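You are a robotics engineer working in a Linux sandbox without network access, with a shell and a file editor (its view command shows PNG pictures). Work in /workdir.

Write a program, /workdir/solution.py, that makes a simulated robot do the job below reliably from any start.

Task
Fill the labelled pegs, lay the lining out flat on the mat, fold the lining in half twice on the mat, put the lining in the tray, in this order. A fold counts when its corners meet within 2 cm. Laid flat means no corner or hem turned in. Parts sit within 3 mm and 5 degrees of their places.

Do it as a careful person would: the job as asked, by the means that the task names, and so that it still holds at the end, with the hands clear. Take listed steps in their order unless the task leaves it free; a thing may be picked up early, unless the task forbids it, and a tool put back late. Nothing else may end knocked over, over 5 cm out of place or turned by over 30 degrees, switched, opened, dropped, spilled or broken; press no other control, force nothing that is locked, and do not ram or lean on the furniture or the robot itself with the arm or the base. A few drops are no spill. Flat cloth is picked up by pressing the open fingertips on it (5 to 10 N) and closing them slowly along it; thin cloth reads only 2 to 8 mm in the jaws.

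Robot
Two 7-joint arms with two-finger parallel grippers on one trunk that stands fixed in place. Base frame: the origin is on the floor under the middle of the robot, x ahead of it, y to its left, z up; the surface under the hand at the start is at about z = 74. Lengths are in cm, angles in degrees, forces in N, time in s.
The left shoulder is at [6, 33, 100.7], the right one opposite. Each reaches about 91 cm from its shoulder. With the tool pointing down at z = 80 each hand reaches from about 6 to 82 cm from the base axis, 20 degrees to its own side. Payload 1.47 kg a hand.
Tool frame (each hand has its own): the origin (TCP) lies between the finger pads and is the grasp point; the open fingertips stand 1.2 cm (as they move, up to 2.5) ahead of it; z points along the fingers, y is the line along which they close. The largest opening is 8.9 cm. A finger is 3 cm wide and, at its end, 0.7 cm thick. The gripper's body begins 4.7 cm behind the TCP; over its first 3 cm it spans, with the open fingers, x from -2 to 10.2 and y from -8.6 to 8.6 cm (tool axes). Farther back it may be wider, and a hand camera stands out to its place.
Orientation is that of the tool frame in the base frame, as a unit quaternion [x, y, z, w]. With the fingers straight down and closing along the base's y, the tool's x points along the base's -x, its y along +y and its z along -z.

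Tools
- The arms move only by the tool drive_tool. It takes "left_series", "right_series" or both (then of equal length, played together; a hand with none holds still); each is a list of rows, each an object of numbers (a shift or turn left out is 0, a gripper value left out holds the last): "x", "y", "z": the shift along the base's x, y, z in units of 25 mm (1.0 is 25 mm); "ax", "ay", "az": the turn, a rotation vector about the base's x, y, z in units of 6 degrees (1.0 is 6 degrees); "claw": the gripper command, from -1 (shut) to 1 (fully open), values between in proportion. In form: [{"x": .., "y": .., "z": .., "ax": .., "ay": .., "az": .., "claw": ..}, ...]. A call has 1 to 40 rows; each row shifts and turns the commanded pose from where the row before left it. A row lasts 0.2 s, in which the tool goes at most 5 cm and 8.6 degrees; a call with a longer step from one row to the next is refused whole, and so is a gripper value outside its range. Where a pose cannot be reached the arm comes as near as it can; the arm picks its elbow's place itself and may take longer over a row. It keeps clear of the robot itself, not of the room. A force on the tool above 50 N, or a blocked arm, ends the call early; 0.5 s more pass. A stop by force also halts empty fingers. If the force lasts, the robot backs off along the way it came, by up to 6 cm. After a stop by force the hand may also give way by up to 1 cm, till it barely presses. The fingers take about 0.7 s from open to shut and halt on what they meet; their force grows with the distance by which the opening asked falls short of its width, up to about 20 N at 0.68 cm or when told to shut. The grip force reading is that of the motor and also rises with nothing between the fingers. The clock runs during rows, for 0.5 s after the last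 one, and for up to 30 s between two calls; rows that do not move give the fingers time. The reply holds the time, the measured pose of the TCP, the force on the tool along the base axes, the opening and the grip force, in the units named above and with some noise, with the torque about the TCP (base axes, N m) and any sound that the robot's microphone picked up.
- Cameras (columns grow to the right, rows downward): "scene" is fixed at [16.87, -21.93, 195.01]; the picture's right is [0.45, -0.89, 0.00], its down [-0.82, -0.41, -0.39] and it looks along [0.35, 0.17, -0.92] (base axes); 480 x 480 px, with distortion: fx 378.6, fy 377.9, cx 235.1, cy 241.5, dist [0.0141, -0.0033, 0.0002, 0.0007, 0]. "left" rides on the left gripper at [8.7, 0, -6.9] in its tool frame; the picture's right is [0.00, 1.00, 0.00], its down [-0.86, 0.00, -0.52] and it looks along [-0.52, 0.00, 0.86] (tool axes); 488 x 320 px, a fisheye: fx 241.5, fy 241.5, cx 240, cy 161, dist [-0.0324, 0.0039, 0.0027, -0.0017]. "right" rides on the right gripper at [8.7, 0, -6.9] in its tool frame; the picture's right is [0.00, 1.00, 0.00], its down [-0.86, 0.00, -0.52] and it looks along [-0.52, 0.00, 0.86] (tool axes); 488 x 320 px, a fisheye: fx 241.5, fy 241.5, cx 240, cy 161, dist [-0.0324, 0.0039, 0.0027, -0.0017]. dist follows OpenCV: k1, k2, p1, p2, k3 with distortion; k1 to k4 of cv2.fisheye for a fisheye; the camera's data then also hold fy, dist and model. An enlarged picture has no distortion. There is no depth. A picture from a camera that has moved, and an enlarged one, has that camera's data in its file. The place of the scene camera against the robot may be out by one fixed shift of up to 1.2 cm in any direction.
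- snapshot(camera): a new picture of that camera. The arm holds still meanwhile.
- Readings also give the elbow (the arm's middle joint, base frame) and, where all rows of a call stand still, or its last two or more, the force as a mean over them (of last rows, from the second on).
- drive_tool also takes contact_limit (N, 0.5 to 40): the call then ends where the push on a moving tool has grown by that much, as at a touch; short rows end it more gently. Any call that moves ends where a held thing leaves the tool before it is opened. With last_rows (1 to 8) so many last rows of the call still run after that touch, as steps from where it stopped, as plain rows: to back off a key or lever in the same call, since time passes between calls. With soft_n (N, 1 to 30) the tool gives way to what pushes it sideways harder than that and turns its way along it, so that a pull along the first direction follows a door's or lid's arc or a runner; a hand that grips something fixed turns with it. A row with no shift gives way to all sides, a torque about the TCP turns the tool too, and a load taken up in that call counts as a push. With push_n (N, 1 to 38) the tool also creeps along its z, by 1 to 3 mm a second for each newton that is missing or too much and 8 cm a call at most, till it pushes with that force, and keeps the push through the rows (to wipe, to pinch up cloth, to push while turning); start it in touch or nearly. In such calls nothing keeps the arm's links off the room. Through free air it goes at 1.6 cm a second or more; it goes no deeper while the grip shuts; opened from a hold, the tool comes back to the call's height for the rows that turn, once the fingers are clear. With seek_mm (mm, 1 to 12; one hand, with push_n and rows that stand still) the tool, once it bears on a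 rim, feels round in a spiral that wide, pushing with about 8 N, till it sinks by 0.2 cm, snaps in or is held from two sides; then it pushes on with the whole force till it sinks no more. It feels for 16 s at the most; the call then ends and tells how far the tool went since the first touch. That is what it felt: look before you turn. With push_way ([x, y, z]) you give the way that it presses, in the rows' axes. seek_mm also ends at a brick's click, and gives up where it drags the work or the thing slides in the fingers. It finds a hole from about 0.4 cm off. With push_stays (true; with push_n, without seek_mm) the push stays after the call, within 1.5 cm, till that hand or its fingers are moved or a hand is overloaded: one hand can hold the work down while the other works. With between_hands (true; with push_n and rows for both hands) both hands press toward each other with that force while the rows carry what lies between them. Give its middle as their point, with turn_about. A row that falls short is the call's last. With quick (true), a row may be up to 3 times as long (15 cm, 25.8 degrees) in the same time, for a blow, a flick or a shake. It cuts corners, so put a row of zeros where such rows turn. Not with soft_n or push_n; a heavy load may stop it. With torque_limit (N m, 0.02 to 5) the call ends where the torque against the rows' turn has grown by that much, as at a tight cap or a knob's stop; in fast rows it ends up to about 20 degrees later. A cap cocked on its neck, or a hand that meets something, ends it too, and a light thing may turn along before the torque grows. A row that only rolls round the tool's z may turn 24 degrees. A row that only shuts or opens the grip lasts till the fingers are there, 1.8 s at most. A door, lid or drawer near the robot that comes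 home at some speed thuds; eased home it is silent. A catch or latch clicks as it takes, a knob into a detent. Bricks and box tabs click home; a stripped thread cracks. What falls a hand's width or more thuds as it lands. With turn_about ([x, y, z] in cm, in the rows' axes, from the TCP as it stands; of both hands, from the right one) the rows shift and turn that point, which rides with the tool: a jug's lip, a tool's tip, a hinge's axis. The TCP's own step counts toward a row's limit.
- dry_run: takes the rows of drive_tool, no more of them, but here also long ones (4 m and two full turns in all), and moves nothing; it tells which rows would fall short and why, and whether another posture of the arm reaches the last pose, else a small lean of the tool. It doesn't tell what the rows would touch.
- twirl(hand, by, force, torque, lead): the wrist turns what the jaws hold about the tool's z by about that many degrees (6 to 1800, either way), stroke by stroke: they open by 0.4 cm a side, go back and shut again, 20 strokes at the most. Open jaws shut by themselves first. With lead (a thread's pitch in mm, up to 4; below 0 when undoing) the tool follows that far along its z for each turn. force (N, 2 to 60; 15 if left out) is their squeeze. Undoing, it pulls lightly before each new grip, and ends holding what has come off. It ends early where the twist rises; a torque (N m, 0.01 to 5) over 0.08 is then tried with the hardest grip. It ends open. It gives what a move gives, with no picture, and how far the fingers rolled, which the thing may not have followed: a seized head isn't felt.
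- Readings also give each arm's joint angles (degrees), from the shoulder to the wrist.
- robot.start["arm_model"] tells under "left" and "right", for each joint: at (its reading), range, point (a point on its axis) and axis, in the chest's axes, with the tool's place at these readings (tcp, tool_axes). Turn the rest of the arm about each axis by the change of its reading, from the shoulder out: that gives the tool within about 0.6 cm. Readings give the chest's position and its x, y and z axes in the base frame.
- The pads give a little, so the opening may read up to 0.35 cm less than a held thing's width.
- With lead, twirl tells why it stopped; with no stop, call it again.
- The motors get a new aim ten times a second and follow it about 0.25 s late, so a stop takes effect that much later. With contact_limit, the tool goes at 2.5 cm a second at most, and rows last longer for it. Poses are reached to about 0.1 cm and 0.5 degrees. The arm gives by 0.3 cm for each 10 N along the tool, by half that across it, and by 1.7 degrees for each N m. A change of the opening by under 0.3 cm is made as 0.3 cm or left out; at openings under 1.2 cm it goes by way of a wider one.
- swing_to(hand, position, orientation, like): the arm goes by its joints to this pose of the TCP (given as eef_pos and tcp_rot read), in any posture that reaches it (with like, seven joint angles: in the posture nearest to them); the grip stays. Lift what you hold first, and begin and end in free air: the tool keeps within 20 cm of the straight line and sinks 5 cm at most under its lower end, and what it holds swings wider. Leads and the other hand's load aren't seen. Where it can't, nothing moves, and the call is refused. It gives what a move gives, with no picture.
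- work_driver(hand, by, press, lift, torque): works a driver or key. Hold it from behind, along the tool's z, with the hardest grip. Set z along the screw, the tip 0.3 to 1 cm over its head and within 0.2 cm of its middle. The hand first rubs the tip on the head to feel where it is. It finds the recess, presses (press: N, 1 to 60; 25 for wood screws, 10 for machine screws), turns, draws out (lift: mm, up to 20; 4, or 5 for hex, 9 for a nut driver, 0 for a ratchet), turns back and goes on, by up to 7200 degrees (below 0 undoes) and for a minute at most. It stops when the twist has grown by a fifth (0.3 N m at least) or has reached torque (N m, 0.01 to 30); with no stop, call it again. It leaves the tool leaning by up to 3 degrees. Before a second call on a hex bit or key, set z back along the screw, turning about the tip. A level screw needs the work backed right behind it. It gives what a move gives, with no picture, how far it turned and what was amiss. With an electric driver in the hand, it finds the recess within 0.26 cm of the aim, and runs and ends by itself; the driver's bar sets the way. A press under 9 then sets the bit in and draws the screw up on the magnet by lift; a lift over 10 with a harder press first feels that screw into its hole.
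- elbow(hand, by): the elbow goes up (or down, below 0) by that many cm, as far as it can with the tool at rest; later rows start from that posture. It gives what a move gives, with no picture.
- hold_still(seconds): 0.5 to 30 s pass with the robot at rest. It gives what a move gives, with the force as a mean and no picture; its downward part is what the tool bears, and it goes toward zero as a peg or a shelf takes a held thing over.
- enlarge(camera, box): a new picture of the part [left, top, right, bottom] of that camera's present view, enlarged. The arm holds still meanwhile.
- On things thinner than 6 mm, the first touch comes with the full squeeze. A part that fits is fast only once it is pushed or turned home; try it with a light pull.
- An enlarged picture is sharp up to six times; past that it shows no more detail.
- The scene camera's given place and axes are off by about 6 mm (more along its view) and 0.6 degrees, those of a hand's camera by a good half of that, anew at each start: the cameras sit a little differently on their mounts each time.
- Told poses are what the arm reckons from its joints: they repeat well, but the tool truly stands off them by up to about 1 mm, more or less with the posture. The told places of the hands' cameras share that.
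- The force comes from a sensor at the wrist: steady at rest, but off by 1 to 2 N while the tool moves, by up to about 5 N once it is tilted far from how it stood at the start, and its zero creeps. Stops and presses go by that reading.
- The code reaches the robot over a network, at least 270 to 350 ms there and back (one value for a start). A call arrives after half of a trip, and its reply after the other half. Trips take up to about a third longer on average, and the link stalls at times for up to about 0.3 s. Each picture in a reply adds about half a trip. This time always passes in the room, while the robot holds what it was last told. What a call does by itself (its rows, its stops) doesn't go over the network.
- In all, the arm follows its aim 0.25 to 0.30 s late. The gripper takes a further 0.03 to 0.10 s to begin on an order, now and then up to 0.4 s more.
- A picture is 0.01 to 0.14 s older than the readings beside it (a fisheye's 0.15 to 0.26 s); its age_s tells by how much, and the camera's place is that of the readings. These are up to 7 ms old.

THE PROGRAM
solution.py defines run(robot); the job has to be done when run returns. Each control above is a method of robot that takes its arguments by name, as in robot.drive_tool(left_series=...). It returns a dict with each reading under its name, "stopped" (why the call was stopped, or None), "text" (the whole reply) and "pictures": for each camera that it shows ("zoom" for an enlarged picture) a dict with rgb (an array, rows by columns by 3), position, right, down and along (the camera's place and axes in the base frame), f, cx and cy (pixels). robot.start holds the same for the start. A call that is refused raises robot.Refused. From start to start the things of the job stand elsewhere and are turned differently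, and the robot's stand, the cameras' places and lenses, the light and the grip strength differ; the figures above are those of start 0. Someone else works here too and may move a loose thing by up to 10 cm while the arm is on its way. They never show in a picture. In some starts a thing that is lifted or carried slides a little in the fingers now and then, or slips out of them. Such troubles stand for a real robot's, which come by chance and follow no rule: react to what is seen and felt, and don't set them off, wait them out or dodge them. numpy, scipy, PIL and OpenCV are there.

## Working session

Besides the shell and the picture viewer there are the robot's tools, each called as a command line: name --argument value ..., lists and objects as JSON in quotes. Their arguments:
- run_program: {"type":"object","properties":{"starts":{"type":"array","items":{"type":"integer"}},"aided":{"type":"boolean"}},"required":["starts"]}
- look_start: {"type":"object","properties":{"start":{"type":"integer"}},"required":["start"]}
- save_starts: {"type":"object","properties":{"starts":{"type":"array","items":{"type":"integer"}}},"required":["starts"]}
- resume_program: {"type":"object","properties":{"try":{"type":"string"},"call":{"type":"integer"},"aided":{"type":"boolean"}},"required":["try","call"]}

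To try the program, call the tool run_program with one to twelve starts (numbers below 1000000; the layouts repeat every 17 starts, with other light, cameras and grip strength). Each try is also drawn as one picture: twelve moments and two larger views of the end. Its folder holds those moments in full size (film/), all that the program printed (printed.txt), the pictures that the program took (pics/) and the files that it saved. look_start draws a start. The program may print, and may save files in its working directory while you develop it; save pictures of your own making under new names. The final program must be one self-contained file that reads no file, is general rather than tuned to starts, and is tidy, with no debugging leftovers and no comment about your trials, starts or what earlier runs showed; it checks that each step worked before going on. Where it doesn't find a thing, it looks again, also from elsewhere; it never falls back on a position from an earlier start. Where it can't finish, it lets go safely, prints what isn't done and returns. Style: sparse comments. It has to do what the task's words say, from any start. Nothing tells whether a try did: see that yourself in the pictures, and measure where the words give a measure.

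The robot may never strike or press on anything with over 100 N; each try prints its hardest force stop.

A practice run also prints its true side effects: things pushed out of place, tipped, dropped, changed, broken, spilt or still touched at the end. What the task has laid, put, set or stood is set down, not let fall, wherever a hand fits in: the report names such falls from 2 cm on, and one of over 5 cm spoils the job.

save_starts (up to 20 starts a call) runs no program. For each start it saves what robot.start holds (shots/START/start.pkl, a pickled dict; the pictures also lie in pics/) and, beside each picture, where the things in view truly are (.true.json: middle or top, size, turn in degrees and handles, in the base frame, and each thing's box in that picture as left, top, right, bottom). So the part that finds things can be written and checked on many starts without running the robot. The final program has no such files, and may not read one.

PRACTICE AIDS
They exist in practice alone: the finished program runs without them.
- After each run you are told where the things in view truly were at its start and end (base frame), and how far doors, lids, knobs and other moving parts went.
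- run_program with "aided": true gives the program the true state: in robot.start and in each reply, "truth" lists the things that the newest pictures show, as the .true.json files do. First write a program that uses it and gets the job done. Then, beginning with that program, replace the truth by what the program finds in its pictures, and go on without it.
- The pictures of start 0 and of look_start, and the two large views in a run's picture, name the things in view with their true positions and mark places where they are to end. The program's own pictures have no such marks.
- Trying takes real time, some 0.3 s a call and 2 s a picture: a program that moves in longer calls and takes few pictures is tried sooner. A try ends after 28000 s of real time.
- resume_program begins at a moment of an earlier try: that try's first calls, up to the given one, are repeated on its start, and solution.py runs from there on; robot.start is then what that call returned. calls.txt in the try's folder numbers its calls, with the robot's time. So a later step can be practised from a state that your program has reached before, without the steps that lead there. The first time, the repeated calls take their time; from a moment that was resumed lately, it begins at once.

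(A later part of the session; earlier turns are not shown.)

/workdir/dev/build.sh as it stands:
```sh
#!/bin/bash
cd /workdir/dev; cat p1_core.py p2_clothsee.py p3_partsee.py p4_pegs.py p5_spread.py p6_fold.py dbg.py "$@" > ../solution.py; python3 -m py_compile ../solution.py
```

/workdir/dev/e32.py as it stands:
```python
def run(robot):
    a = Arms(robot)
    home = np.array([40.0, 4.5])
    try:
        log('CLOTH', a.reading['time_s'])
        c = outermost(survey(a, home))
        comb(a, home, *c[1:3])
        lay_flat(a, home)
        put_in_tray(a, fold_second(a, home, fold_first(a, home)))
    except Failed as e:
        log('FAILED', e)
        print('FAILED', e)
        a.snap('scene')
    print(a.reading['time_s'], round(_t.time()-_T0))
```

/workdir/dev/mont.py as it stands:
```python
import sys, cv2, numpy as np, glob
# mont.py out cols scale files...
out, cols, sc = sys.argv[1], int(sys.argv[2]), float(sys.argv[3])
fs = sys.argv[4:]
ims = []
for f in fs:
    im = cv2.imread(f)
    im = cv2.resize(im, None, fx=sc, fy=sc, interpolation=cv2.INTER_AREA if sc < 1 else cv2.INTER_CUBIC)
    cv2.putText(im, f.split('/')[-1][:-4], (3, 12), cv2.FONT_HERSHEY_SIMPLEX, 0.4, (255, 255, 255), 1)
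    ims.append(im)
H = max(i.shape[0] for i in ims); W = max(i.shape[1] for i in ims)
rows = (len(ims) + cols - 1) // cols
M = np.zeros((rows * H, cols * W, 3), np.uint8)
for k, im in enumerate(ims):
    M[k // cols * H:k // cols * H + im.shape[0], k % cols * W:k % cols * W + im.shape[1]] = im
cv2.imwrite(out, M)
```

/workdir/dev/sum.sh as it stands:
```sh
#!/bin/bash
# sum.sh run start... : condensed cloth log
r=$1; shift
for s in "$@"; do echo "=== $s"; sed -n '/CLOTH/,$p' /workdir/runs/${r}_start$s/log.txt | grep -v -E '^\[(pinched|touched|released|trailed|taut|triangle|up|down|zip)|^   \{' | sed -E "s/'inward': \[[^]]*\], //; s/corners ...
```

```bash
cd /workdir/dev; cat p2_clothsee.py; cat p3_partsee.py; cat p4_pegs.py
```

```text
# ---------------------------------------------------------------- seeing the lining

SPACING = 0.2


def clear_of_gripper(shape):
    """The part of a hand camera's picture that the open gripper and the lens's rim leave free."""
    rows, cols = np.mgrid[:shape[0], :shape[1]]
    inside = (np.hypot(cols - 243.5, rows - 160) < 236) & (rows > 0)
    return inside & ((rows < 192) | ((abs(cols - 243.5) < 72) & (rows < 290)))


def lining_mask(image):
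    hue, sat, val = hsv_of(cv2.GaussianBlur(image, (0, 0), 0.7))
    yellow = (hue > 36) & (hue < 75) & (val > 0.05)
    sure = cv2.morphologyEx((yellow & (sat > 0.56) & (val > 0.16)).astype(np.uint8), cv2.MORPH_OPEN, np.ones((3, 3)))
    likely = yellow & (sat > 0.30) & ((hue > 41) | (sat > 0.5))
    labels, _ = ndimage.label(likely)
    counts = np.bincount(labels[sure > 0], minlength=2)
    counts[0] = 0
    if counts.max() < 40:
        return np.zeros(image.shape[:2], bool)
    mask = cv2.morphologyEx((labels == counts.argmax()).astype(np.uint8), cv2.MORPH_CLOSE, np.ones((3, 3)))
    return ndimage.binary_fill_holes(mask)


def resampled(ring):
    ring = np.vstack([ring, ring[:1]])
    run = np.r_[0, np.cumsum(np.linalg.norm(np.diff(ring, axis=0), axis=1))]
    marks = np.arange(0, run[-1], SPACING)
    return np.stack([np.interp(marks, run, ring[:, k]) for k in (0, 1)], 1)


class Outline:
    """The lining's outline in one picture, on the level of the table, counter-clockwise."""

    def __init__(self, picture):
        self.picture = picture
        self.mask = lining_mask(picture["image"])
        if not self.mask.any():
            raise Failed("the lining is not in view")
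        fine = cv2.resize(cv2.GaussianBlur(self.mask.astype(np.float32), (0, 0), 0.6), None, fx=3, fy=3) > 0.5
        ring = max(cv2.findContours(fine.astype(np.uint8), cv2.RETR_EXTERNAL, cv2.CHAIN_APPROX_NONE)[0], key=len)
        self.pixels = ndimage.gaussian_filter1d((ring[:, 0] - 1) / 3.0, 1.5, axis=0, mode="wrap")
        points = np.clip(on_level(picture, self.pixels, TABLE + 0.2)[:, :2], -150, 200)
        if cv2.contourArea(points.astype(np.float32), oriented=True) < 0:
            points = points[::-1]
        self.points = resampled(points)
        free = ndimage.binary_erosion(clear_of_gripper(self.mask.shape), iterations=2)
        spots = self.pixel_of(self.points)
        self.seen = free[spots[:, 1], spots[:, 0]]
        moments = cv2.moments(self.points.astype(np.float32))
        self.area = moments["m00"]
        self.middle = np.array([moments["m10"], moments["m01"]]) / max(self.area, 1e-6)

    def pixel_of(self, points):
        spots = project(self.picture, np.c_[points, np.full(len(points), TABLE + 0.2)])
        return np.clip(np.round(spots), 0, np.array(self.mask.shape[::-1]) - 1).astype(int)

    def stretch(self, index, start, end):
        """The outline's points from so many cm after this point to so many."""
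        steps = np.arange(round(start / SPACING), round(end / SPACING) + 1)
        return self.points[(index + steps) % len(self.points)]

    def corners(self, side=3.5):
        """Pointed places: dicts of tip, inward direction, opening angle and how crooked their sides are."""
        shift = round(2.0 / SPACING)
        ahead = np.roll(self.points, -shift, 0) - self.points
        behind = self.points - np.roll(self.points, shift, 0)
        turn = np.degrees(np.arctan2(behind[:, 0] * ahead[:, 1] - behind[:, 1] * ahead[:, 0], (ahead * behind).sum(1)))
        peaks = (turn == ndimage.maximum_filter1d(turn, 2 * shift + 1, mode="wrap")) & (turn > 28) & self.seen
        found = []
        for index in np.flatnonzero(peaks):
            tip, lines, crooked = self.points[index], [], 0.0
            for part in (self.stretch(index, 0.8, side), self.stretch(index, -side, -0.8)):
                mean = part.mean(0)
                way = np.linalg.svd(part - mean, full_matrices=False)[2][0]
                lines.append((mean, way if way @ (mean - tip) > 0 else -way))
                crooked = max(crooked, float(np.std((part - mean) @ left_of(way))))
            (a, u), (b, v) = lines
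            meet = a + u * np.linalg.lstsq(np.c_[u, -v], b - a, rcond=None)[0][0]
            found.append(dict(tip=meet if length(meet - tip) < 0.6 else tip, inward=unit(u + v), sides=(u, v),
                              angle=float(np.degrees(np.arccos(np.clip(u @ v, -1, 1)))), crooked=crooked,
                              blunt=length(meet - tip), index=index,
                              runs=(self.straight(index, 1, a, u), self.straight(index, -1, b, v))))
        return found

    def straight(self, index, sense, point, way):
        """For how many cm the outline follows this line."""
        part = self.stretch(index, 0, 12) if sense > 0 else self.stretch(index, -12, 0)[::-1]
        off = abs((part - point) @ left_of(way))[4:] > 0.3 + 0.02 * np.arange(len(part) - 4) * SPACING
        return (4 + (off.argmax() if off.any() else len(off))) * SPACING


# ---------------------------------------------------------------- seeing the parts, the pegs and the board

DECK, PEG_TOP, PEG_RING = TABLE + 2.8, TABLE + 5.0, 1.3
FAR_LIMIT = 58.5
PARTS = {"black": dict(name="roll of webbing", radius=2.8, height=2.5, core=0.875),
         "teal": dict(name="roll of binding", radius=2.6, height=2.0, core=0.875),
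         "red": dict(name="spool of thread", radius=1.7, height=5.0, core=1.7)}


class Plan:
    """A picture redrawn as seen from straight above, on one level, with its colours sorted."""

    def __init__(self, picture, middle, half, z, cell=0.1, light=135):
        self.picture, self.z, self.cell = picture, z, cell
        ticks = np.arange(-half, half + cell / 2, cell)
        self.grid = np.stack(np.meshgrid(middle[0] + ticks, middle[1] + ticks, indexing="ij"), -1)
        image = self.sample(self.grid)
        hue, sat, val = hsv_of(image)
        self.masks = dict(white=image.min(-1) > light,
                          red=((hue > 330) | (hue < 10)) & (sat > 0.42) & (val > 0.15),
                          teal=(hue > 170) & (hue < 205) & (sat > 0.42),
                          black=(sat < 0.3) & (val > 0.02) & (val < 0.4),
                          blue=(hue > 208) & (hue < 250) & (sat > 0.28),
                          wood=(hue > 12) & (hue < 42) & (sat > 0.18) & (sat < 0.56) & (val > 0.36))
        self.near = self.grid[..., 0] < FAR_LIMIT

    def sample(self, points):
        spots = project(self.picture, np.dstack([points, np.full(points.shape[:2], self.z)])).astype(np.float32)
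        return cv2.remap(self.picture["image"], spots[..., 0], spots[..., 1], cv2.INTER_LINEAR)

    def share(self, colour, inner, outer):
        """For each place, how much of a ring round it has this colour."""
        ticks = np.arange(-round(outer / self.cell), round(outer / self.cell) + 1) * self.cell
        radius = np.hypot(*np.meshgrid(ticks, ticks))
        ring = ((radius >= inner) & (radius <= outer)).astype(np.float32)
        return cv2.filter2D(self.masks[colour].astype(np.float32), -1, ring / ring.sum(),
                            borderType=cv2.BORDER_CONSTANT)

    def best(self, score, least):
        score = score * self.near
        return self.grid[np.unravel_index(score.argmax(), score.shape)] if score.max() > least else None

    def circle(self, middle, radius):
        """The middle of the bright circle's outer edge, found from a guess."""
        ways = heading(np.arange(0, 360, 6)).T
        for span in (0.4, 0.25):
            radii = radius + np.linspace(-span, span, 41)
            light = self.sample(middle + ways[:, None] * radii[None, :, None]).min(-1)
            fall = -ndimage.gaussian_filter1d(light, 2.5, axis=1, order=1)
            clear = fall.max(1) > 0.5 * np.percentile(fall.max(1), 75)
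            edge = (middle + ways * radii[fall.argmax(1), None])[clear]
            if len(edge) < 12:
                break
            fit = optimize.least_squares(lambda c: np.linalg.norm(edge - c[:2], axis=1) - c[2], [*middle, radius],
                                         loss="cauchy", f_scale=0.03).x
            middle, radius = fit[:2], fit[2]
        return middle

    def blobs(self, colour, least):
        """The points of each patch of this colour that covers so many square cm, the largest first."""
        mask = ndimage.binary_opening(self.masks[colour] & self.near, iterations=max(1, round(0.3 / self.cell)))
        labels, _ = ndimage.label(mask)
        counts = np.bincount(labels[mask], minlength=2)
        return [self.grid[labels == k] for k in np.argsort(-counts) if counts[k] * self.cell ** 2 > least]


def box_round(points):
    """Middle, direction of the long side, and the two sides of the smallest box round these points."""
    middle, sides, angle = cv2.minAreaRect(points.astype(np.float32))
    return np.array(middle), angle + (90.0 if sides[0] < sides[1] else 0.0), max(sides), min(sides)


def find_top(picture, colour, near, half, top, light=135):
    """The middle of an upright part's top face, which is taken to be at this height."""
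    plan = Plan(picture, near, half + 3, top, light=light)
    score = 1 - plan.share("white", 0, 0.3)
    if colour == "red":
        score *= plan.share("white", 0.75, 1.45) * (1 - plan.share("white", 2.1, 2.7))
    else:
        score *= np.minimum(plan.share("white", 0.55, 0.85) * 1.6, 1) * plan.share(colour, 1.2, 2.1)
    middle = plan.best(score, 0.7 if colour == "red" else 0.4)
    return None if middle is None else plan.circle(middle, PARTS[colour]["core"])


def find_part(picture, colour, near, half, floor):
    """A part's place and, for a spool on its side, the direction of its axis."""
    middle = find_top(picture, colour, near, half, floor + PARTS[colour]["height"])
    if middle is not None:
        return dict(xy=middle, axis=None)
    thread = Plan(picture, near, half + 3, floor + 2.1).blobs("red", 8) if colour == "red" else []
    return dict(xy=thread[0].mean(0), axis=box_round(thread[0])[1]) if thread else None


def find_peg(picture, colour, near, half):
    """The foot of the empty peg on the disc of this colour."""
    plan = Plan(picture, near, half + 2.5, DECK)
    score = plan.share(colour, 0.5, 1.0) * plan.share("blue", 1.5, 2.3) ** 2
    middle = plan.best(score, 0.25)
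    return None if middle is None else plan.circle(middle, PEG_RING)


def under(picture):
    return on_level(picture, np.array([243.0, 110.0]), TABLE)[:2]


class Tray:
    """The tray and its empty pegs in one picture. Its own x runs from its middle towards the pegs."""

    def __init__(self, picture):
        patches = Plan(picture, under(picture), 32, DECK, 0.2).blobs("blue", 400)
        if not patches:
            raise Failed("the tray is not in view")
        self.middle, yaw, long, short = box_round(patches[0])
        if abs(long - 30) > 2.5 or abs(short - 25) > 2.5:
            raise Failed("the tray is not wholly in view")
        self.yaw = wrap(yaw, 180)
        self.axes = np.array([heading(self.yaw), heading(self.yaw + 90)])
        self.well = self.place(-3.8, 0)
        self.pegs = {}
        for colour, size in PARTS.items():
            xy = find_top(picture, colour, self.place(11.3, 0), 10, DECK + size["height"])
            if xy is None or min(length(xy - self.place(11.3, y)) for y in (-8.25, 0, 8.25)) > 0.9:
                self.pegs[colour] = find_peg(picture, colour, self.place(11.3, 0), 10)

    def place(self, x, y):
        return self.middle + np.array([x, y]) @ self.axes

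    def level(self, points):
        """The height of what lies under these points."""
        x, y = np.moveaxis((points - self.middle) @ self.axes.T, -1, 0)
        return np.where((abs(x) < 15.2) & (abs(y) < 12.7) & ((abs(x + 3.8) > 10.4) | (abs(y) > 11.8)), DECK, TABLE + 0.6)


# ---------------------------------------------------------------- filling the pegs

REST = {"left": pose([39, 28], 100, 10, [-16, 0]), "right": pose([46, -38], 102, -12, [-16, 0])}
PART_VIEWS = [("left", REST["left"]), ("right", pose([44, -10], 102, 0, [-16, 0])), ("right", REST["right"]),
              ("left", pose([52, 38], 104, 15, [-8, 0]))]
TRAY_VIEWS = [REST["right"], pose([50, -28], 106, -5, [-16, 0]), pose([48, -48], 106, -25, [-14, 5])]
SIGHT = 9.5
PEG_YAW = -40.0


def look_from(arms, hand, view):
    arms.go({hand: view, OTHER[hand]: REST[OTHER[hand]]}, widths={hand: FULL_OPEN})
    return arms.snap(hand)


def find_tray(arms):
    for view in TRAY_VIEWS:
        try:
            return Tray(look_from(arms, "right", view))
        except Failed:
            continue
    raise Failed("the tray is not in view")


def locate(arms, colour):
    """The part of this colour, and the others that the same picture shows."""
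    for hand, view in PART_VIEWS:
        picture = look_from(arms, hand, view)
        parts = {each: find_part(picture, each, under(picture), 24, TABLE + 0.6) for each in PARTS}
        if parts[colour]:
            return parts.pop(colour), {each: part for each, part in parts.items() if part}
    raise Failed(f"the {PARTS[colour]['name']} is not in view")


def grasps(arms, hand, colour, part, others, tray):
    """The poses in which this hand can take the part with its fingers clear of the tray, the best first."""
    xy, size = part["xy"], PARTS[colour]
    floor = float(tray.level(xy))
    if part["axis"] is None:
        z = floor + max(2.6, size["height"] - 1.6)
        poses = [pose(xy, z, middle_yaw(hand, xy) + turn) for turn in range(-165, 166, 5)]
    else:
        poses = [pose(xy, floor + 2.4, yaw, 15 * heading(yaw)) for yaw in yaw_choices(hand, xy, part["axis"])]
    prints = np.array([(x, side * (size["radius"] + y)) for x in (-1.5, 0, 1.5) for y in (0.5, 1.3, 2.1)
                       for side in (-1, 1)])

    def is_clear(p):
        return tray.level(xy + prints @ [heading(p[3]), heading(p[3] + 90)]).max() < max(p[2] - 2.3, floor + 0.1)

    def cost(p):
        camera, jaws = xy - 10 * heading(p[3]), (size["radius"] + 4) * heading(p[3] + 90)
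        room = min([gap_to_line(other["xy"], xy - jaws, xy + jaws) - 4.5 for other in others.values()] + [1.5])
        return -room + 0.2 * max(0, 20 - length(camera - SHOULDER[hand][:2])) + abs(p[3] - arms.at(hand)[3]) / 200

    return sorted((p for p in poses if reaches(hand, p) and is_clear(p)), key=cost)


def set_down(arms, hand, z):
    arms.move(hand, np.r_[arms.at(hand)[:2], z, arms.at(hand)[3:]], step=0.4, contact_limit=3)


def holds(arms, hand, colour):
    return abs(arms.width(hand) - 2 * PARTS[colour]["radius"]) < 0.7


def carry(arms, hand, colour, *poses):
    if arms.move(hand, *poses, step=3)["stopped"] or not holds(arms, hand, colour):
        raise Failed(f"the {PARTS[colour]['name']} slipped out")


def take(arms, hand, colour, grasp, rise):
    """Go down over the part with the jaws a little wider than it, grip it and lift it."""
    arms.move(hand, raised(grasp, 3.5))
    if arms.move(hand, grasp, step=0.5, contact_limit=4)["stopped"]:
        arms.lift([hand], 0.5)
    if arms.at(hand)[2] > grasp[2] + 1.3:
        raise Failed("something is under the fingers")
    arms.grip({hand: 2 * PARTS[colour]["radius"] - 1.2}, 4)
    arms.grip({hand: 0})
    carry(arms, hand, colour, raised(grasp, rise))


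def slide_clear(arms, xy, tray):
    """Draw a part away from the tray's walls with the fingertips on top of it."""
    way = unit(tray.well - xy) * (1 if max(abs(tray.axes @ (xy - tray.middle)) - [15, 12.5]) < 0 else -1)
    arms.go({"right": pose(xy, TABLE + 10, PEG_YAW), "left": REST["left"]}, widths={"right": 0})
    set_down(arms, "right", TABLE + 3.5)
    arms.play({"right": [{"x": way[0] / 4, "y": way[1] / 4}] * 8}, push_n=2)
    arms.lift(["right"], 8)


def stand_on_mat(arms, colour, tray):
    """Bring the part to a free spot that the right hand reaches, stand it there and return that spot."""
    part, others = locate(arms, colour)
    size = PARTS[colour]
    spot = np.array([41.0, max(-6.0, tray.middle[1] + 27)])
    hand = "left" if part["xy"][1] > spot[1] - 10 else "right"
    for _ in range(4):
        choices = grasps(arms, hand, colour, part, others, tray)
        if not choices and length(part["xy"] - tray.middle) < 24:
            slide_clear(arms, part["xy"], tray)
        for grasp in choices[::max(1, len(choices) // 6)][:3]:
            arms.go({hand: raised(grasp, 9), OTHER[hand]: REST[OTHER[hand]]}, widths={hand: 2 * size["radius"] + 2.6})
            if arms.is_at(hand, raised(grasp, 9)):
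                break
        else:
            raise Failed(f"the {size['name']} is out of reach")
        before, part = part, find_part(arms.snap(hand), colour, part["xy"], 11, float(tray.level(part["xy"])))
        if part is None:
            raise Failed(f"the {size['name']} has gone")
        lying = part["axis"] is not None
        if length(part["xy"] - before["xy"]) < 1.5 and lying == (before["axis"] is not None):
            break
    grasp[:2] = part["xy"]
    log('part', colour, part, grasp)
    standing = [other["xy"] for each, other in others.items() if each == "red" and other["axis"] is None]
    take(arms, hand, colour, grasp, 6.5 if any(gap_to_line(xy, part["xy"], spot) < 9 for xy in standing) else 4.2)
    rep(arms, 'taken', [hand])
    z = arms.at(hand)[2]
    if lying:
        yaw = middle_yaw(hand, spot) + 90 * SIDE[hand]
        carry(arms, hand, colour, pose(spot, z, yaw, 15 * heading(yaw)), pose(spot, TABLE + 5, yaw, -75 * heading(yaw)))
    else:
        yaw = min(yaw_choices(hand, spot, grasp[3], 30, 160), key=lambda y: abs(y - grasp[3]))
        carry(arms, hand, colour, pose(spot, z, yaw), pose(spot, grasp[2] + 1, yaw))
    rep(arms, 'carried', [hand]); log(arms.at(hand), arms.reading[hand + '_joint angles'])
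    set_down(arms, hand, TABLE + 1.8)
    rep(arms, 'set', [hand])
    arms.grip({hand: 2 * size["radius"] + 2.6}, 2)
    arms.lift([hand], 9)
    if lying:
        arms.move(hand, pose(spot, 92, yaw))
    return spot


def sight(arms, xy, z, find):
    """Bring the right hand straight over what `find` shows; the same view each time cancels the camera's errors."""
    for _ in range(3):
        arms.go({"right": pose(xy, z + SIGHT, PEG_YAW), "left": REST["left"]})
        picture = arms.snap("right")
        before, xy = xy, find(picture, xy)
        if xy is None:
            break
        if length(xy - before) < 1.2:
            return xy, picture
    raise Failed("it is not where it was seen")


def put_on_peg(arms, colour, spot, tray):
    size = PARTS[colour]
    top = TABLE + size["height"]
    if tray.pegs[colour] is None:
        raise Failed(f"the peg for the {size['name']} is hidden")
    xy, _ = sight(arms, spot, top, lambda picture, near: find_top(picture, colour, near, 11, top))
    grasp = pose(xy, max(TABLE + 2.6, top - 1), PEG_YAW)
    arms.grip({"right": 2 * size["radius"] + 2.6})
    take(arms, "right", colour, grasp, 4.2)
    rep(arms, 'regrip', ['right'])
    carry(arms, "right", colour, pose(tray.place(0, 0), grasp[2] + 4.2, PEG_YAW),
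          pose(tray.pegs[colour] + 5 * unit(tray.middle - tray.pegs[colour]), DECK + SIGHT, PEG_YAW))
    peg, picture = sight(arms, tray.pegs[colour], DECK, lambda picture, near: find_peg(picture, colour, near, 11))
    here, across = arms.at("right"), heading(PEG_YAW + 90)
    held = find_top(picture, colour, here[:2], 0.5, here[2] + top - grasp[2], 80) if colour != "red" else None
    if held is not None:
        arms.squint = (held - here[:2]) @ across
    log('squint', held is not None, round(arms.squint * 10, 1))
    seat = pose(peg - arms.squint * across, grasp[2] + DECK - TABLE, PEG_YAW)
    carry(arms, "right", colour, raised(seat, PEG_TOP - DECK + 1.2))
    set_down(arms, "right", seat[2] - 1)
    log('over seat', round(arms.at('right')[2] - seat[2], 2), arms.force('right'))
    for options in (dict(push_n=8), dict(push_n=6, seek_mm=5)):
        if arms.at("right")[2] > seat[2] + (1.4 if "seek_mm" in options else 0.2):
            arms.play({"right": [{}] * 8}, **options)
            log(options, 'over seat', round(arms.at('right')[2] - seat[2], 2), arms.force('right'))
    if arms.at("right")[2] > seat[2] + 1.4:
        carry(arms, "right", colour, raised(arms.at("right"), 1.5), pose(tray.middle, seat[2] + 3, PEG_YAW),
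              pose(spot, grasp[2] + 4.2, PEG_YAW))
        raise Failed(f"the {size['name']} does not go on its peg")
    arms.grip({"right": 2 * size["radius"] + 1.6}, 2)
    arms.lift(["right"], 7)


def let_go(arms):
    """Set down whatever the hands hold, open them and raise them."""
    for hand in HANDS:
        if arms.reading[hand + "_finger_force"] > 5 and arms.width(hand) > 1.5:
            set_down(arms, hand, TABLE + 1.8)
        arms.grip({hand: min(FULL_OPEN, arms.width(hand) + 2.5)})
        arms.lift([hand], max(0.0, 88 - arms.at(hand)[2]))


def fill_pegs(arms):
    tries = dict.fromkeys(PARTS, 10)
    while True:
        tray = find_tray(arms)
        colour = next((colour for colour in tray.pegs if tries[colour]), None)
        if colour is None:
            break
        tries[colour] -= 1
        try:
            put_on_peg(arms, colour, stand_on_mat(arms, colour, tray), tray)
        except Failed as trouble:
            log('TROUBLE', trouble)
            let_go(arms)
    if tray.pegs:
        raise Failed("not on the pegs: " + ", ".join(PARTS[colour]["name"] for colour in tray.pegs))
    return tray
```

```bash
cd /workdir; dev/build.sh e32.py; sed -n '180,206p' runs/049_start4/calls.txt | cut -c1-200; dev/sum.sh 049 4
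```

```text
180 370.7 s enlarge
181 374.1 s drive_tool
182 375.8 s drive_tool
183 378.7 s drive_tool
184 380.1 s drive_tool
185 383.1 s drive_tool
186 383.5 s snapshot
187 384.0 s enlarge
188 385.3 s drive_tool
189 385.7 s snapshot
190 391.5 s drive_tool
191 391.8 s snapshot
192 400.3 s drive_tool
193 402.2 s drive_tool
194 406.4 s drive_tool
195 408.5 s drive_tool
196 411.6 s drive_tool
197 415.8 s drive_tool
198 417.6 s drive_tool
199 420.2 s drive_tool
200 427.9 s drive_tool
201 428.3 s snapshot
202 434.0 s drive_tool
203 434.4 s snapshot
204 437.2 s drive_tool
205 439.1 s drive_tool
206 441.8 s drive_tool
=== 4
CLOTH 235.4
[LOOK] t242.2  [[46.3,34.2,74.1],[39.2,22.3,75.5],[59.5,27.4,74.1],[50.2,40.6,74.1]] 0.27
  share 0.283 off [14.7 12.5 14.5 13.5] plain 1 [48, 7, 60, 28, 88, 54, 71, 37]
OPEN
corner {tip: [49.1, 40.4], angle: 104.4, crooked: 0.08, runs: [6.2, 6.2]} 28
TROUBLE the lining is not in the fingers
[LOOK] t267.2  [[45.5,35.2,74.1],[39.2,22.3,75.5],[59.5,27.4,74.1],[53.4,42.0,74.1]] 0.29
  share 0.305 off [15.1  9.8 13.  16.5] plain 3 [38, 49, 10, 67, 6, 27, 70, 86]
OPEN
corner {tip: [52.7, 42.3], angle: 90.8, crooked: 0.02, runs: [8.6, 4.6]} 6
tail {tip: [44.4, 4.3], angle: 88.1, crooked: 0.04, runs: [10.2, 11.2]} 4
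gap 46.5
hem gap 29.8
   !! 359.6 stopped in row 5 (left hand): the arm was blocked (arm near the other arm)
[LOOK] t369.7  [[23.3,22.0,74.1],[24.1,-16.1,74.1],[55.3,-15.6,74.9],[55.2,23.6,74.1]] 0.97
  share 0.967 off [1.  0.9 0.3 1.2] plain 4 [37, 8, 7, 16]
SMOOTH
[LOOK] t383.1  [[22.7,22.9,74.1],[23.3,-16.7,74.1],[55.3,-15.5,74.9],[55.2,23.5,74.1]] 0.99
  share 0.994 off [0.1 0.7 0.3 0.4] plain 4 [13, 7, 6, 8]
flat [[ 23.5 -16.5] [ 55.3 -15.6] [ 55.   23.2] [ 22.8  22.7]] [31.8 38.8 32.2 39.3]
FLAT t 391.5 gaps [39.6, 39.0, 32.5, 32.0, 50.4, 51.3] open 0.99 top 74.9 [[22.7,22.9,74.1],[23.3,-16.7,74.1],[55.3,-15.5,74.9],[55.2,23.5,74.1]]
half [[ 30.6 -15.7] [ 46.8 -16.1] [ 46.7  23.3] [ 30.8  23.7]] [16.2 39.4 16.  39.4]
FOLD1 t 434.0 gaps [39.6, 39.6, 0.2, 0.5, 39.5, 39.7] open 0.5 top 75.2 [[30.6,23.7,74.2],[30.6,-15.9,74.3],[31.0,-15.8,74.1],[30.8,23.8,74.1]]
   !! 468.9 left hand  (row 5: the arm would meet the other arm; short by 1.8 cm and 1.0 degrees)
FAILED the lining is out of reach
```

resume_program --try "049_start4" --call 191 --aided true

```text
start 4: the program ran to its end; ended at 781 s after 108 calls; force stops 0; side effects: none; picture: runs/050_start4/film.png
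truly, at the start (base frame, cm): spool of red thread middle [26.7, 31.0, 77.3], turned 154.0 degrees; roll of teal binding middle [32.2, 24.8, 75.8], turned 177.0 degrees; roll of black webbing middle [35.0, 35.3, 75.8], turned -101.0 degrees; lining middle [48.8, 28.2, 76.0], its own corners [[46.3, 34.2, 74.1], [39.2, 22.3, 75.5], [59.5, 27.4, 74.1], [50.2, 40.6, 74.1]], 27% lying open; mat top [54.5, 2.0, 74.0], turned -90.0 degrees; tray top [37.7, -32.0, 74.5], turned -90.0 degrees; trimmings board middle [30.0, 35.5, 74.4], turned -90.0 degrees; tray middle [41.5, -32.0, 76.5], turned -90.0 degrees; leaflet middle [75.9, -5.5, 87.3], turned -78.0 degrees
truly, at the end (base frame, cm): spool of red thread middle [52.8, -23.9, 79.3], turned 155.0 degrees; roll of teal binding middle [52.9, -32.1, 77.8], turned -176.0 degrees; roll of black webbing middle [52.8, -40.3, 78.0], turned -99.0 degrees; lining middle [44.3, 5.1, 74.3], its own corners [[55.6, -14.4, 74.1], [53.7, 24.8, 74.1], [30.3, 24.6, 74.3], [30.7, -15.1, 74.1]], 76% lying open; mat top [54.5, 2.0, 74.0], turned -90.0 degrees; tray top [37.7, -32.0, 74.5], turned -90.0 degrees; tray middle [41.5, -32.0, 76.5], turned -90.0 degrees; leaflet middle [75.9, -5.5, 87.3], turned -78.0 degrees; trimmings board middle [29.4, 46.1, 74.4], turned -91.0 degrees
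FAILED the lining does not lie flat
780.1 1509
```

```bash
cd /workdir; cat runs/050_start4/log.txt | cut -c1-260; ls runs/050_start4/pics
```

```text
CLOTH 391.8
[pinched] t418.5 r565 l[ 49.7  18.4  79.  270.3] F[0.3 0.3 0.1] w0.19/27.7 r[ 49.8 -12.4  79.  -89.5] F[ 0.1  0.4 -0.4] w0.26/28.0 [[24.4,23.3,74.1],[24.7,-16.4,74.1],[52.3,-15.8,74.7],[52.1,23.4,74.1]] 0.87
[hang] t422.8 r578 l[ 18.9  19.9 105.9 269.8] F[ 0.4  0.4 -0.3] w0.19/28.1 r[ 19.1 -10.9 105.9 -90. ] F[ 0.1  0.3 -0.4] w0.26/27.5 [[14.9,24.8,77.7],[16.6,-14.4,77.4],[20.9,-14.3,100.7],[20.5,24.7,100.3]] 0.16
[low] t424.9 r583 l[ 19.1  19.9  90.1 270.3] F[-0.3  0.6  0.2] w0.19/27.3 r[ 19.  -10.9  90.1 -89.9] F[-0.1  0.3 -0.3] w0.26/27.6 [[16.8,24.9,61.6],[18.0,-14.4,61.5],[20.9,-14.3,84.9],[20.7,24.8,84.5]] 0.1
[drawn] t429.4 r597 l[ 49.2  19.9  81.3 269.8] F[-0.1  0.5  0.5] w0.19/27.7 r[ 49.2 -11.   81.3 -90. ] F[-0.4  0.1 -0.3] w0.26/27.9 [[24.6,25.3,74.1],[24.5,-14.3,74.1],[50.9,-14.4,76.2],[50.6,24.8,75.7]] 0.81
[touched] t433.1 r613 l[ 46.7  19.9  77.  269.8] F[0.  0.6 0.6] w0.19/28.1 r[ 46.6 -10.8  77.  -90. ] F[0.1 0.1 0.3] w0.26/27.6 [[25.6,25.3,74.1],[25.5,-14.3,74.1],[49.8,-14.2,74.4],[50.2,24.8,74.1]] 0.78
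[released] t437.8 r630  [[31.2,27.3,74.1],[27.2,-12.0,74.1],[56.8,-13.9,74.3],[57.2,24.6,74.1]] 0.84
[LOOK] t445.4 r640  [[31.2,27.3,74.1],[27.2,-12.0,74.1],[56.8,-13.9,74.4],[57.2,24.6,74.1]] 0.84
  share 0.839 off [1.8 1.4 3.8 3.2] plain 4 corners [[ 27.  -12.7] [ 56.3 -14.6] [ 56.4  23.5] [ 31.   26.2]] [6, 82, 6, 13, 6]
COMB
[pinched] t462.8 r678 l[ 51.5  19.5  79.1 269.9] F[ 0.   0.1 -0.1] w0.19/27.7 r[ 51.4 -10.5  79.4 -90.1] F[-0.3  0.8 -0.2] w0.26/27.4 [[31.6,26.8,74.1],[28.7,-12.8,74.1],[53.9,-13.9,76.1],[54.9,23.7,74.2]] 0.73
[hang] t467.5 r697 l[ 19.   19.5 106.  269.8] F[-0.1 -0.8  0.3] w0.19/28.4 r[ 19.  -10.5 106.  -90.2] F[-0.1  1.3 -0.2] w0.26/28.3 [[15.7,24.4,77.5],[17.8,-14.6,78.5],[21.6,-13.9,102.8],[21.8,24.0,100.6]] 0.15
[low] t469.6 r705 l[ 19.1  19.5  90.  269.8] F[ 0.  -0.3  0.2] w0.19/28.3 r[ 19.  -10.5  90.  -90.2] F[-0.3  1.1  0. ] w0.26/27.9 [[18.1,24.2,61.3],[19.8,-14.7,62.6],[21.6,-13.9,86.8],[22.0,23.9,84.7]] 0.11
[drawn] t473.9 r722 l[ 49.1  19.5  81.4 269.8] F[0.1 0.  0.2] w0.19/27.7 r[ 49.2 -10.5  81.4 -89.8] F[-0.2  0.6 -0.1] w0.26/27.6 [[25.1,24.6,74.2],[26.0,-14.9,74.1],[51.6,-13.9,78.0],[52.0,23.9,76.1]] 0.79
[touched] t478.4 r739 l[ 46.6  19.6  77.  270.2] F[ 0.1 -0.5  0.7] w0.19/27.8 r[ 46.9 -10.4  77.3 -90. ] F[1.2 0.2 5.7] w0.26/28.2 [[26.9,24.9,74.2],[27.3,-14.6,74.1],[49.4,-14.0,74.8],[50.8,23.7,74.1]] 0.71
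[released] t483.2 r756  [[33.9,27.3,74.2],[30.4,-12.2,74.1],[56.2,-13.4,75.0],[56.7,24.7,74.9]] 0.74
[LOOK] t490.7 r765  [[33.9,27.3,74.2],[30.4,-12.2,74.1],[56.2,-13.4,75.0],[56.7,24.7,74.9]] 0.74
  share 0.747 off [3.4 3.1 5.1 4.7] plain 4 corners [[ 29.9 -12.9] [ 55.8 -14.4] [ 56.1  24.1] [ 33.5  26.3]] [12, 10, 91, 7, 6]
COMB
[pinched] t511.1 r816 l[ 51.2  20.2  79.1 269.7] F[0.4 0.6 0.4] w0.32/11.9 r[ 50.9 -10.4  79.1 -90.6] F[-0.2  0.1 -0.3] w1.22/26.0 [[35.9,27.1,74.2],[32.6,-12.5,74.1],[54.1,-13.8,75.8],[54.5,24.5,74.4]] 0.63
[hang] t515.8 r835 l[ 18.9  19.9 106.1 270.1] F[0.2 0.4 0.1] w0.32/12.0 r[ 19.  -10.8 106.  -89.6] F[-0.3  0.1 -0.5] w1.15/26.7 [[14.4,23.8,88.2],[19.7,-7.7,79.1],[20.5,-14.2,101.1],[21.3,24.4,100.8]] 0.14
[low] t517.9 r842 l[ 19.   19.8  90.  270.1] F[0.3 0.7 0.3] w0.32/11.6 r[ 19.  -10.8  90.  -90.1] F[-0.1  0.2 -0.4] w1.15/26.7 [[13.2,23.0,74.1],[21.0,-8.0,63.2],[20.6,-14.2,85.3],[21.3,24.3,84.7]] 0.15
[drawn] t522.3 r859 l[ 49.2  19.8  81.3 270. ] F[0.  0.4 0.2] w0.32/11.3 r[ 49.2 -10.8  81.4 -90.1] F[-0.2  0.1 -0.4] w1.15/25.8 [[37.3,29.7,74.4],[25.5,-8.2,74.1],[50.5,-14.3,76.5],[51.5,24.3,76.0]] 0.64
[touched] t527.4 r882 l[ 46.8  19.7  77.2 269.9] F[0.5 0.2 4.3] w0.29/28.6 r[ 46.7 -10.8  77.  -90.2] F[-0.6  0.1  0. ] w1.15/26.5 [[38.1,30.2,74.1],[26.3,-7.6,74.1],[49.7,-14.2,74.8],[50.8,23.5,75.9]] 0.6
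[released] t532.2 r903  [[39.5,30.5,74.3],[28.3,-7.7,74.1],[55.9,-13.7,75.1],[55.7,24.4,74.1]] 0.7
[LOOK] t539.7 r913  [[39.5,30.5,74.3],[28.3,-7.7,74.1],[55.9,-13.7,75.1],[55.7,24.4,74.1]] 0.7
  share 0.698 off [3.3 1.2 8.8 6.8] plain 4 corners [[ 27.9  -8.2] [ 55.4 -14.9] [ 55.2  23.3] [ 38.9  29.3]] [8, 72, 9, 89, 17, 113, 85, 4]
COMB
[pinched] t560.6 r966 l[ 50.3  19.2  79.2 270.5] F[0.3 0.5 0.2] w0.35/27.6 r[ 50.4 -10.9  79.1 -89.7] F[-0.5  0.3 -0.3] w0.29/27.8 [[40.1,30.0,74.3],[30.7,-8.6,74.1],[52.5,-14.4,74.2],[52.9,24.3,74.1]] 0.58
[hang] t565.1 r988 l[ 19.   19.6 106.  269.9] F[0.  0.5 0.2] w0.35/27.8 r[ 19.  -10.6 106.  -90.2] F[-0.3  0.1 -0.2] w0.29/27.4 [[17.5,29.1,92.6],[18.3,-8.5,84.1],[21.0,-13.6,100.3],[21.4,24.6,100.8]] 0.14
[low] t567.2 r998 l[ 19.1  19.6  90.  269.9] F[0.4 0.2 0.2] w0.35/27.9 r[ 19.  -10.6  90.  -90.1] F[-0.2  0.2 -0.5] w0.29/27.5 [[16.1,28.9,76.7],[17.4,-8.5,68.1],[21.1,-13.5,84.3],[21.5,24.6,84.8]] 0.14
[drawn] t571.8 r1018 l[ 49.2  19.6  81.3 269.8] F[0.  0.6 0.1] w0.35/27.2 r[ 49.1 -10.5  81.3 -89.8] F[-0.4  0.  -0.1] w0.29/28.1 [[40.2,30.4,74.1],[30.3,-8.2,74.1],[51.1,-13.5,75.5],[51.7,24.6,76.1]] 0.51
[touched] t575.5 r1039 l[ 46.8  19.6  77.2 270.3] F[1.3 0.6 4.1] w0.35/28.0 r[ 46.8 -10.5  77.4 -90. ] F[1.1 0.9 6. ] w0.29/28.0 [[41.3,31.4,74.3],[29.7,-6.6,74.1],[49.7,-13.7,75.2],[50.5,24.5,74.6]] 0.5
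[released] t580.3 r1060  [[42.6,31.6,74.4],[29.6,-5.9,74.1],[54.3,-13.9,74.5],[56.9,24.5,74.1]] 0.63
[LOOK] t588.0 r1068  [[42.6,31.6,74.4],[29.6,-5.9,74.1],[54.3,-13.9,74.5],[56.9,24.5,74.1]] 0.63
  share 0.637 off [4.5 2.3 9.7 7.5] plain 4 corners [[ 29.2  -6.6] [ 53.8 -14.6] [ 56.3  23.6] [ 42.1  30.6]] [72, 18, 13, 114, 44, 7, 5]
OPEN
corner {'tip': [29.0, -6.7], 'inward': [0.9, 0.4], 'angle': 89.2, 'crooked': 0.04, 'runs': [12.2, 12.2]} 5
[pinched] t612.6 r1107 l[ 33.6  -6.6  79.2 251.9] F[0.2 0.5 0.2] w0.19/18.1 [[41.6,30.9,74.2],[30.9,-5.5,75.1],[54.2,-14.3,74.7],[56.5,24.6,74.1]] 0.64
[trailed] t623.8 r1144 l[ 43.   46.4  82.  135.1] F[ 0.4  0.2 -0.1] w0.19/18.2 [[40.2,16.3,75.4],[45.4,48.0,77.6],[39.3,26.2,74.5],[52.8,5.7,74.8]] 0.45
tail {'tip': [52.5, 4.7], 'inward': [0.1, 1.0], 'angle': 91.1, 'crooked': 0.04, 'runs': [5.8, 7.2]} 7
[pinched] t646.3 r1200 r[  51.2    9.2   79.1 -141.9] F[-0.3  0.   0.2] w0.19/27.6 [[40.0,16.6,75.7],[45.4,48.0,77.6],[39.2,26.3,74.5],[51.5,7.8,74.7]] 0.43
[taut] t653.9 r1219 l[ 30.1  34.8 103.9 135.6] F[ 0.5 -2.   0.2] w0.19/17.9 r[  30.   -13.6  104.  -134.4] F[-0.6  2.4  0. ] w0.19/28.0 [[32.5,5.4,81.5],[33.2,35.5,99.5],[27.8,15.5,83.2],[31.0,-15.0,101.2]] 0.23
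gap 47.9
[touched] t660.6 r1239 l[ 51.3  34.5  77.2 135. ] F[ 0.1 -0.6  3.6] w0.26/18.2 [[35.9,7.4,74.1],[54.0,36.3,74.1],[33.6,16.3,74.5],[53.9,-12.9,77.5]] 0.49
[released] t666.0 r1254  [[35.6,7.1,74.1],[59.1,33.6,74.1],[33.6,16.3,74.5],[53.9,-13.0,77.5]] 0.51
   {'tip': [34.6, 6.8], 'inward': [1.0, 0.0], 'angle': 88.6, 'crooked': 0.03, 'runs': [11.2, 4.4]} 7 26.0
   {'tip': [53.5, 33.0], 'inward': [0.4, -0.9], 'angle': 154.0, 'crooked': 0.08, 'runs': [12.2, 5.2]} 74 44.6
   {'tip': [32.6, 16.3], 'inward': [1.0, -0.1], 'angle': 89.5, 'crooked': 0.02, 'runs': [8.2, 12.2]} 4 34.5
[triangle] t670.3 r1265  [[35.6,7.1,74.1],[59.1,33.6,74.1],[33.6,16.3,74.5],[53.9,-13.0,77.5]] 0.51
[pinched] t680.7 r1287 l[36.5 13.9 79.2 38.8] F[ 0.6  0.6 -0.1] w0.26/21.9 [[35.6,7.1,74.1],[59.0,33.5,74.1],[35.4,13.9,75.1],[53.9,-13.0,77.5]] 0.49
[taut] t685.5 r1299 l[ 44.1  22.4 104.    0.1] F[ 0.5 -1.3  0.5] w0.26/22.5 r[  44.    -9.3  104.  -179.3] F[-0.7  1.5  0. ] w0.19/27.9 [[42.1,-9.9,74.1],[44.7,25.9,74.4],[43.3,23.0,100.0],[43.9,-10.9,101.2]] 0.15
hem gap 31.2
[touched] t694.4 r1320 l[27.5 17.6 77.1  0.3] F[0.5 0.1 1.2] w0.26/21.5 r[  27.5   -8.4   77.2 -179.3] F[-1.   0.6  5.4] w0.19/27.7 [[53.3,-14.7,74.1],[54.0,25.1,74.1],[26.7,19.2,74.3],[27.5,-9.9,74.3]] 0.76
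[released] t699.0 r1332  [[54.0,-15.1,74.1],[53.9,24.5,74.1],[25.6,21.7,74.2],[27.0,-15.1,74.7]] 0.82
[LOOK] t704.6 r1338  [[54.0,-15.1,74.1],[53.9,24.5,74.1],[25.6,21.7,74.2],[27.0,-15.1,74.7]] 0.82
  share 0.817 off [2.8 2.9 2.1 3.1] plain 3 corners [[ 26.3 -15.4] [ 53.3 -15.8] [ 53.4  23.5] [ 25.5  20.9]] [68, 24, 6, 85, 37]
COMB
[pinched] t726.1 r1380 l[ 48.5  19.6  79.2 269.9] F[0.3 0.6 0.4] w0.19/26.1 r[ 48.4 -11.8  79.1 -89.6] F[-0.3 -0.5 -0.2] w0.26/24.3 [[51.9,-15.1,74.1],[52.4,23.7,74.4],[24.9,22.1,74.2],[28.6,-15.6,74.1]] 0.77
[hang] t731.2 r1396 l[ 19.   20.2 106.  269.9] F[0.1 0.4 0.3] w0.19/26.4 r[ 19.  -11.2 106.  -90.2] F[-0.6  0.  -0.3] w0.26/24.0 [[20.3,-14.6,99.0],[23.1,23.5,100.8],[21.2,24.8,80.6],[19.2,-14.4,79.2]] 0.14
[low] t733.4 r1403 l[ 19.   20.2  90.  269.8] F[0.  0.6 0.2] w0.19/26.4 r[ 19.  -11.2  90.1 -90. ] F[-0.4 -0.2  0. ] w0.26/24.4 [[20.2,-14.6,83.0],[23.1,23.6,84.8],[20.0,25.0,64.5],[19.1,-14.4,63.2]] 0.13
[drawn] t737.7 r1417 l[ 49.2  20.1  81.5 270.2] F[0.2 0.4 0. ] w0.19/26.1 r[ 49.1 -11.2  81.3 -90. ] F[-0.5 -0.2 -0.1] w0.26/24.2 [[49.8,-14.5,74.2],[53.4,23.5,76.3],[25.8,24.6,74.2],[25.9,-15.0,74.1]] 0.76
[touched] t742.4 r1432 l[ 46.9  20.1  77.3 270.6] F[1.8 0.9 7.4] w0.19/26.2 r[ 46.7 -11.2  77.  -90.1] F[-0.8 -0.2  0.6] w0.26/24.2 [[51.6,-14.5,74.2],[51.6,24.4,74.7],[26.9,24.6,74.2],[27.1,-14.7,74.1]] 0.76
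[released] t747.0 r1448  [[56.1,-14.6,74.1],[54.6,24.6,74.1],[28.2,23.0,74.2],[31.1,-16.3,74.1]] 0.8
[LOOK] t754.6 r1457  [[56.1,-14.6,74.1],[54.6,24.6,74.1],[28.2,23.0,74.2],[31.1,-16.3,74.1]] 0.8
  share 0.808 off [3.9 3.9 3.1 3.1] plain 4 corners [[ 30.9 -17. ] [ 55.5 -15.3] [ 54.1  23.6] [ 27.9  22.2]] [12, 89, 30, 15, 8]
COMB
   !! 775.6 stopped in row 2 (right hand): the held thing left the tool; the commanded pose is now the measured one
[pinched] t775.6 r1499 l[ 49.4  19.4  79.2 271.9] F[0.2 0.7 0.5] w0.29/28.0 r[ 50.4 -11.4  79.3 -87.7] F[-0.6 -0.6  0. ] w0.0/16.6 [[55.6,-14.4,74.1],[51.7,24.1,74.1],[30.2,24.6,74.2],[30.8,-15.1,74.1]] 0.74
TROUBLE the lining is not in the fingers
FAILED the lining does not lie flat
231_right.json
231_right.png
233_right.json
233_right.png
247_right.json
247_right.png
248_zoom.json
248_zoom.png
262_right.json
262_right.png
263_zoom.json
263_zoom.png
277_right.json
277_right.png
290_right.json
290_right.png
300_right.json
300_right.png
314_left.json
314_left.png
327_right.json
327_right.png
328_zoom.json
328_zoom.png
342_right.json
342_right.png
343_zoom.json
343_zoom.png
351_scene.json
351_scene.png
```

View /workdir/runs/050_start4/film.png

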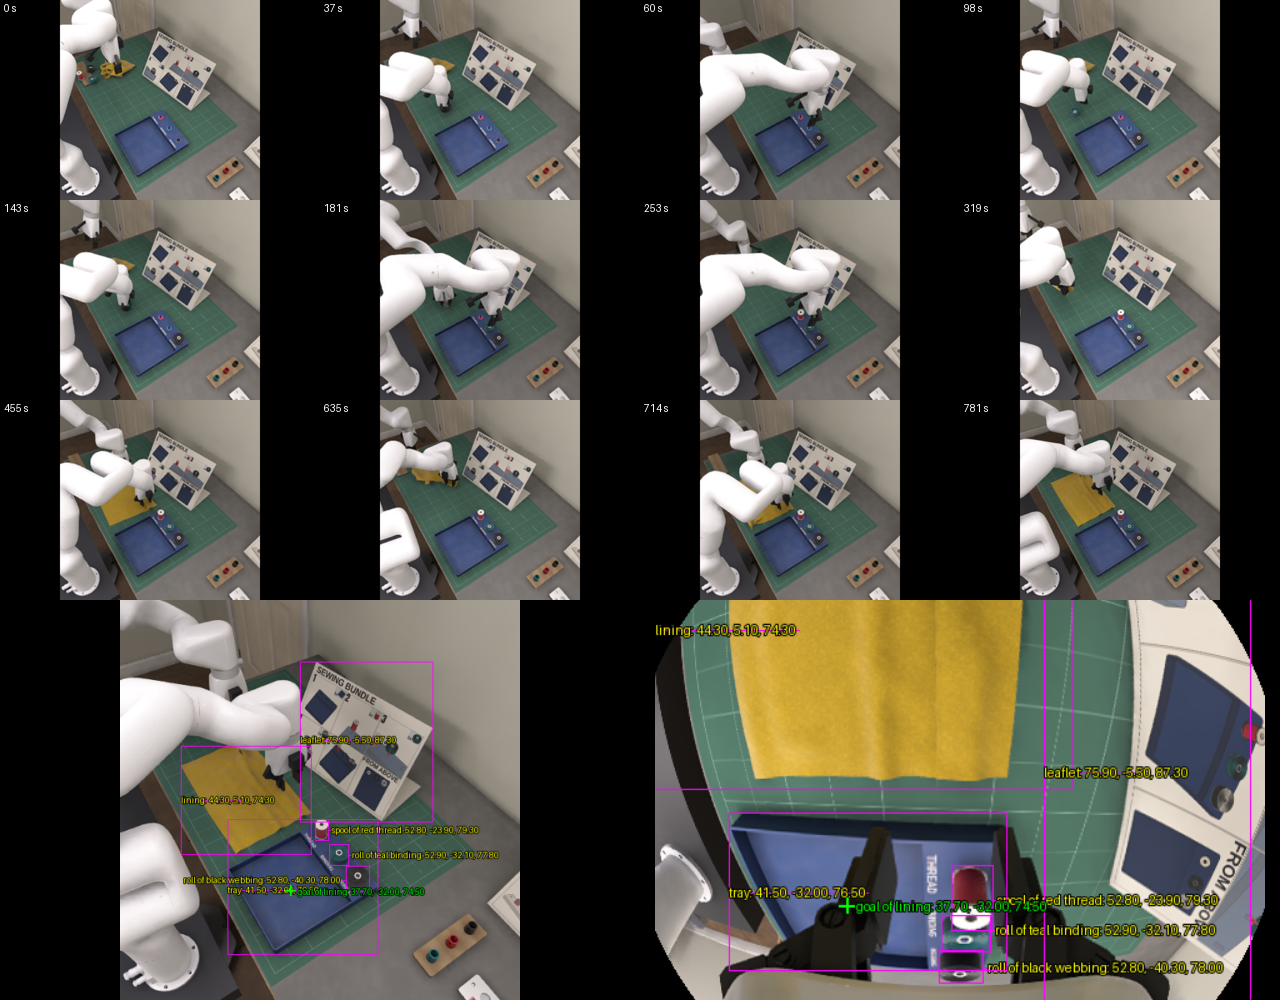

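```bash
cd /workdir; python3 dev/mont.py tmp/m.png 3 1 runs/050_start4/pics/{233_right,247_right,248_zoom,263_zoom,328_zoom,343_zoom}.png
```

```text
(no output)
```

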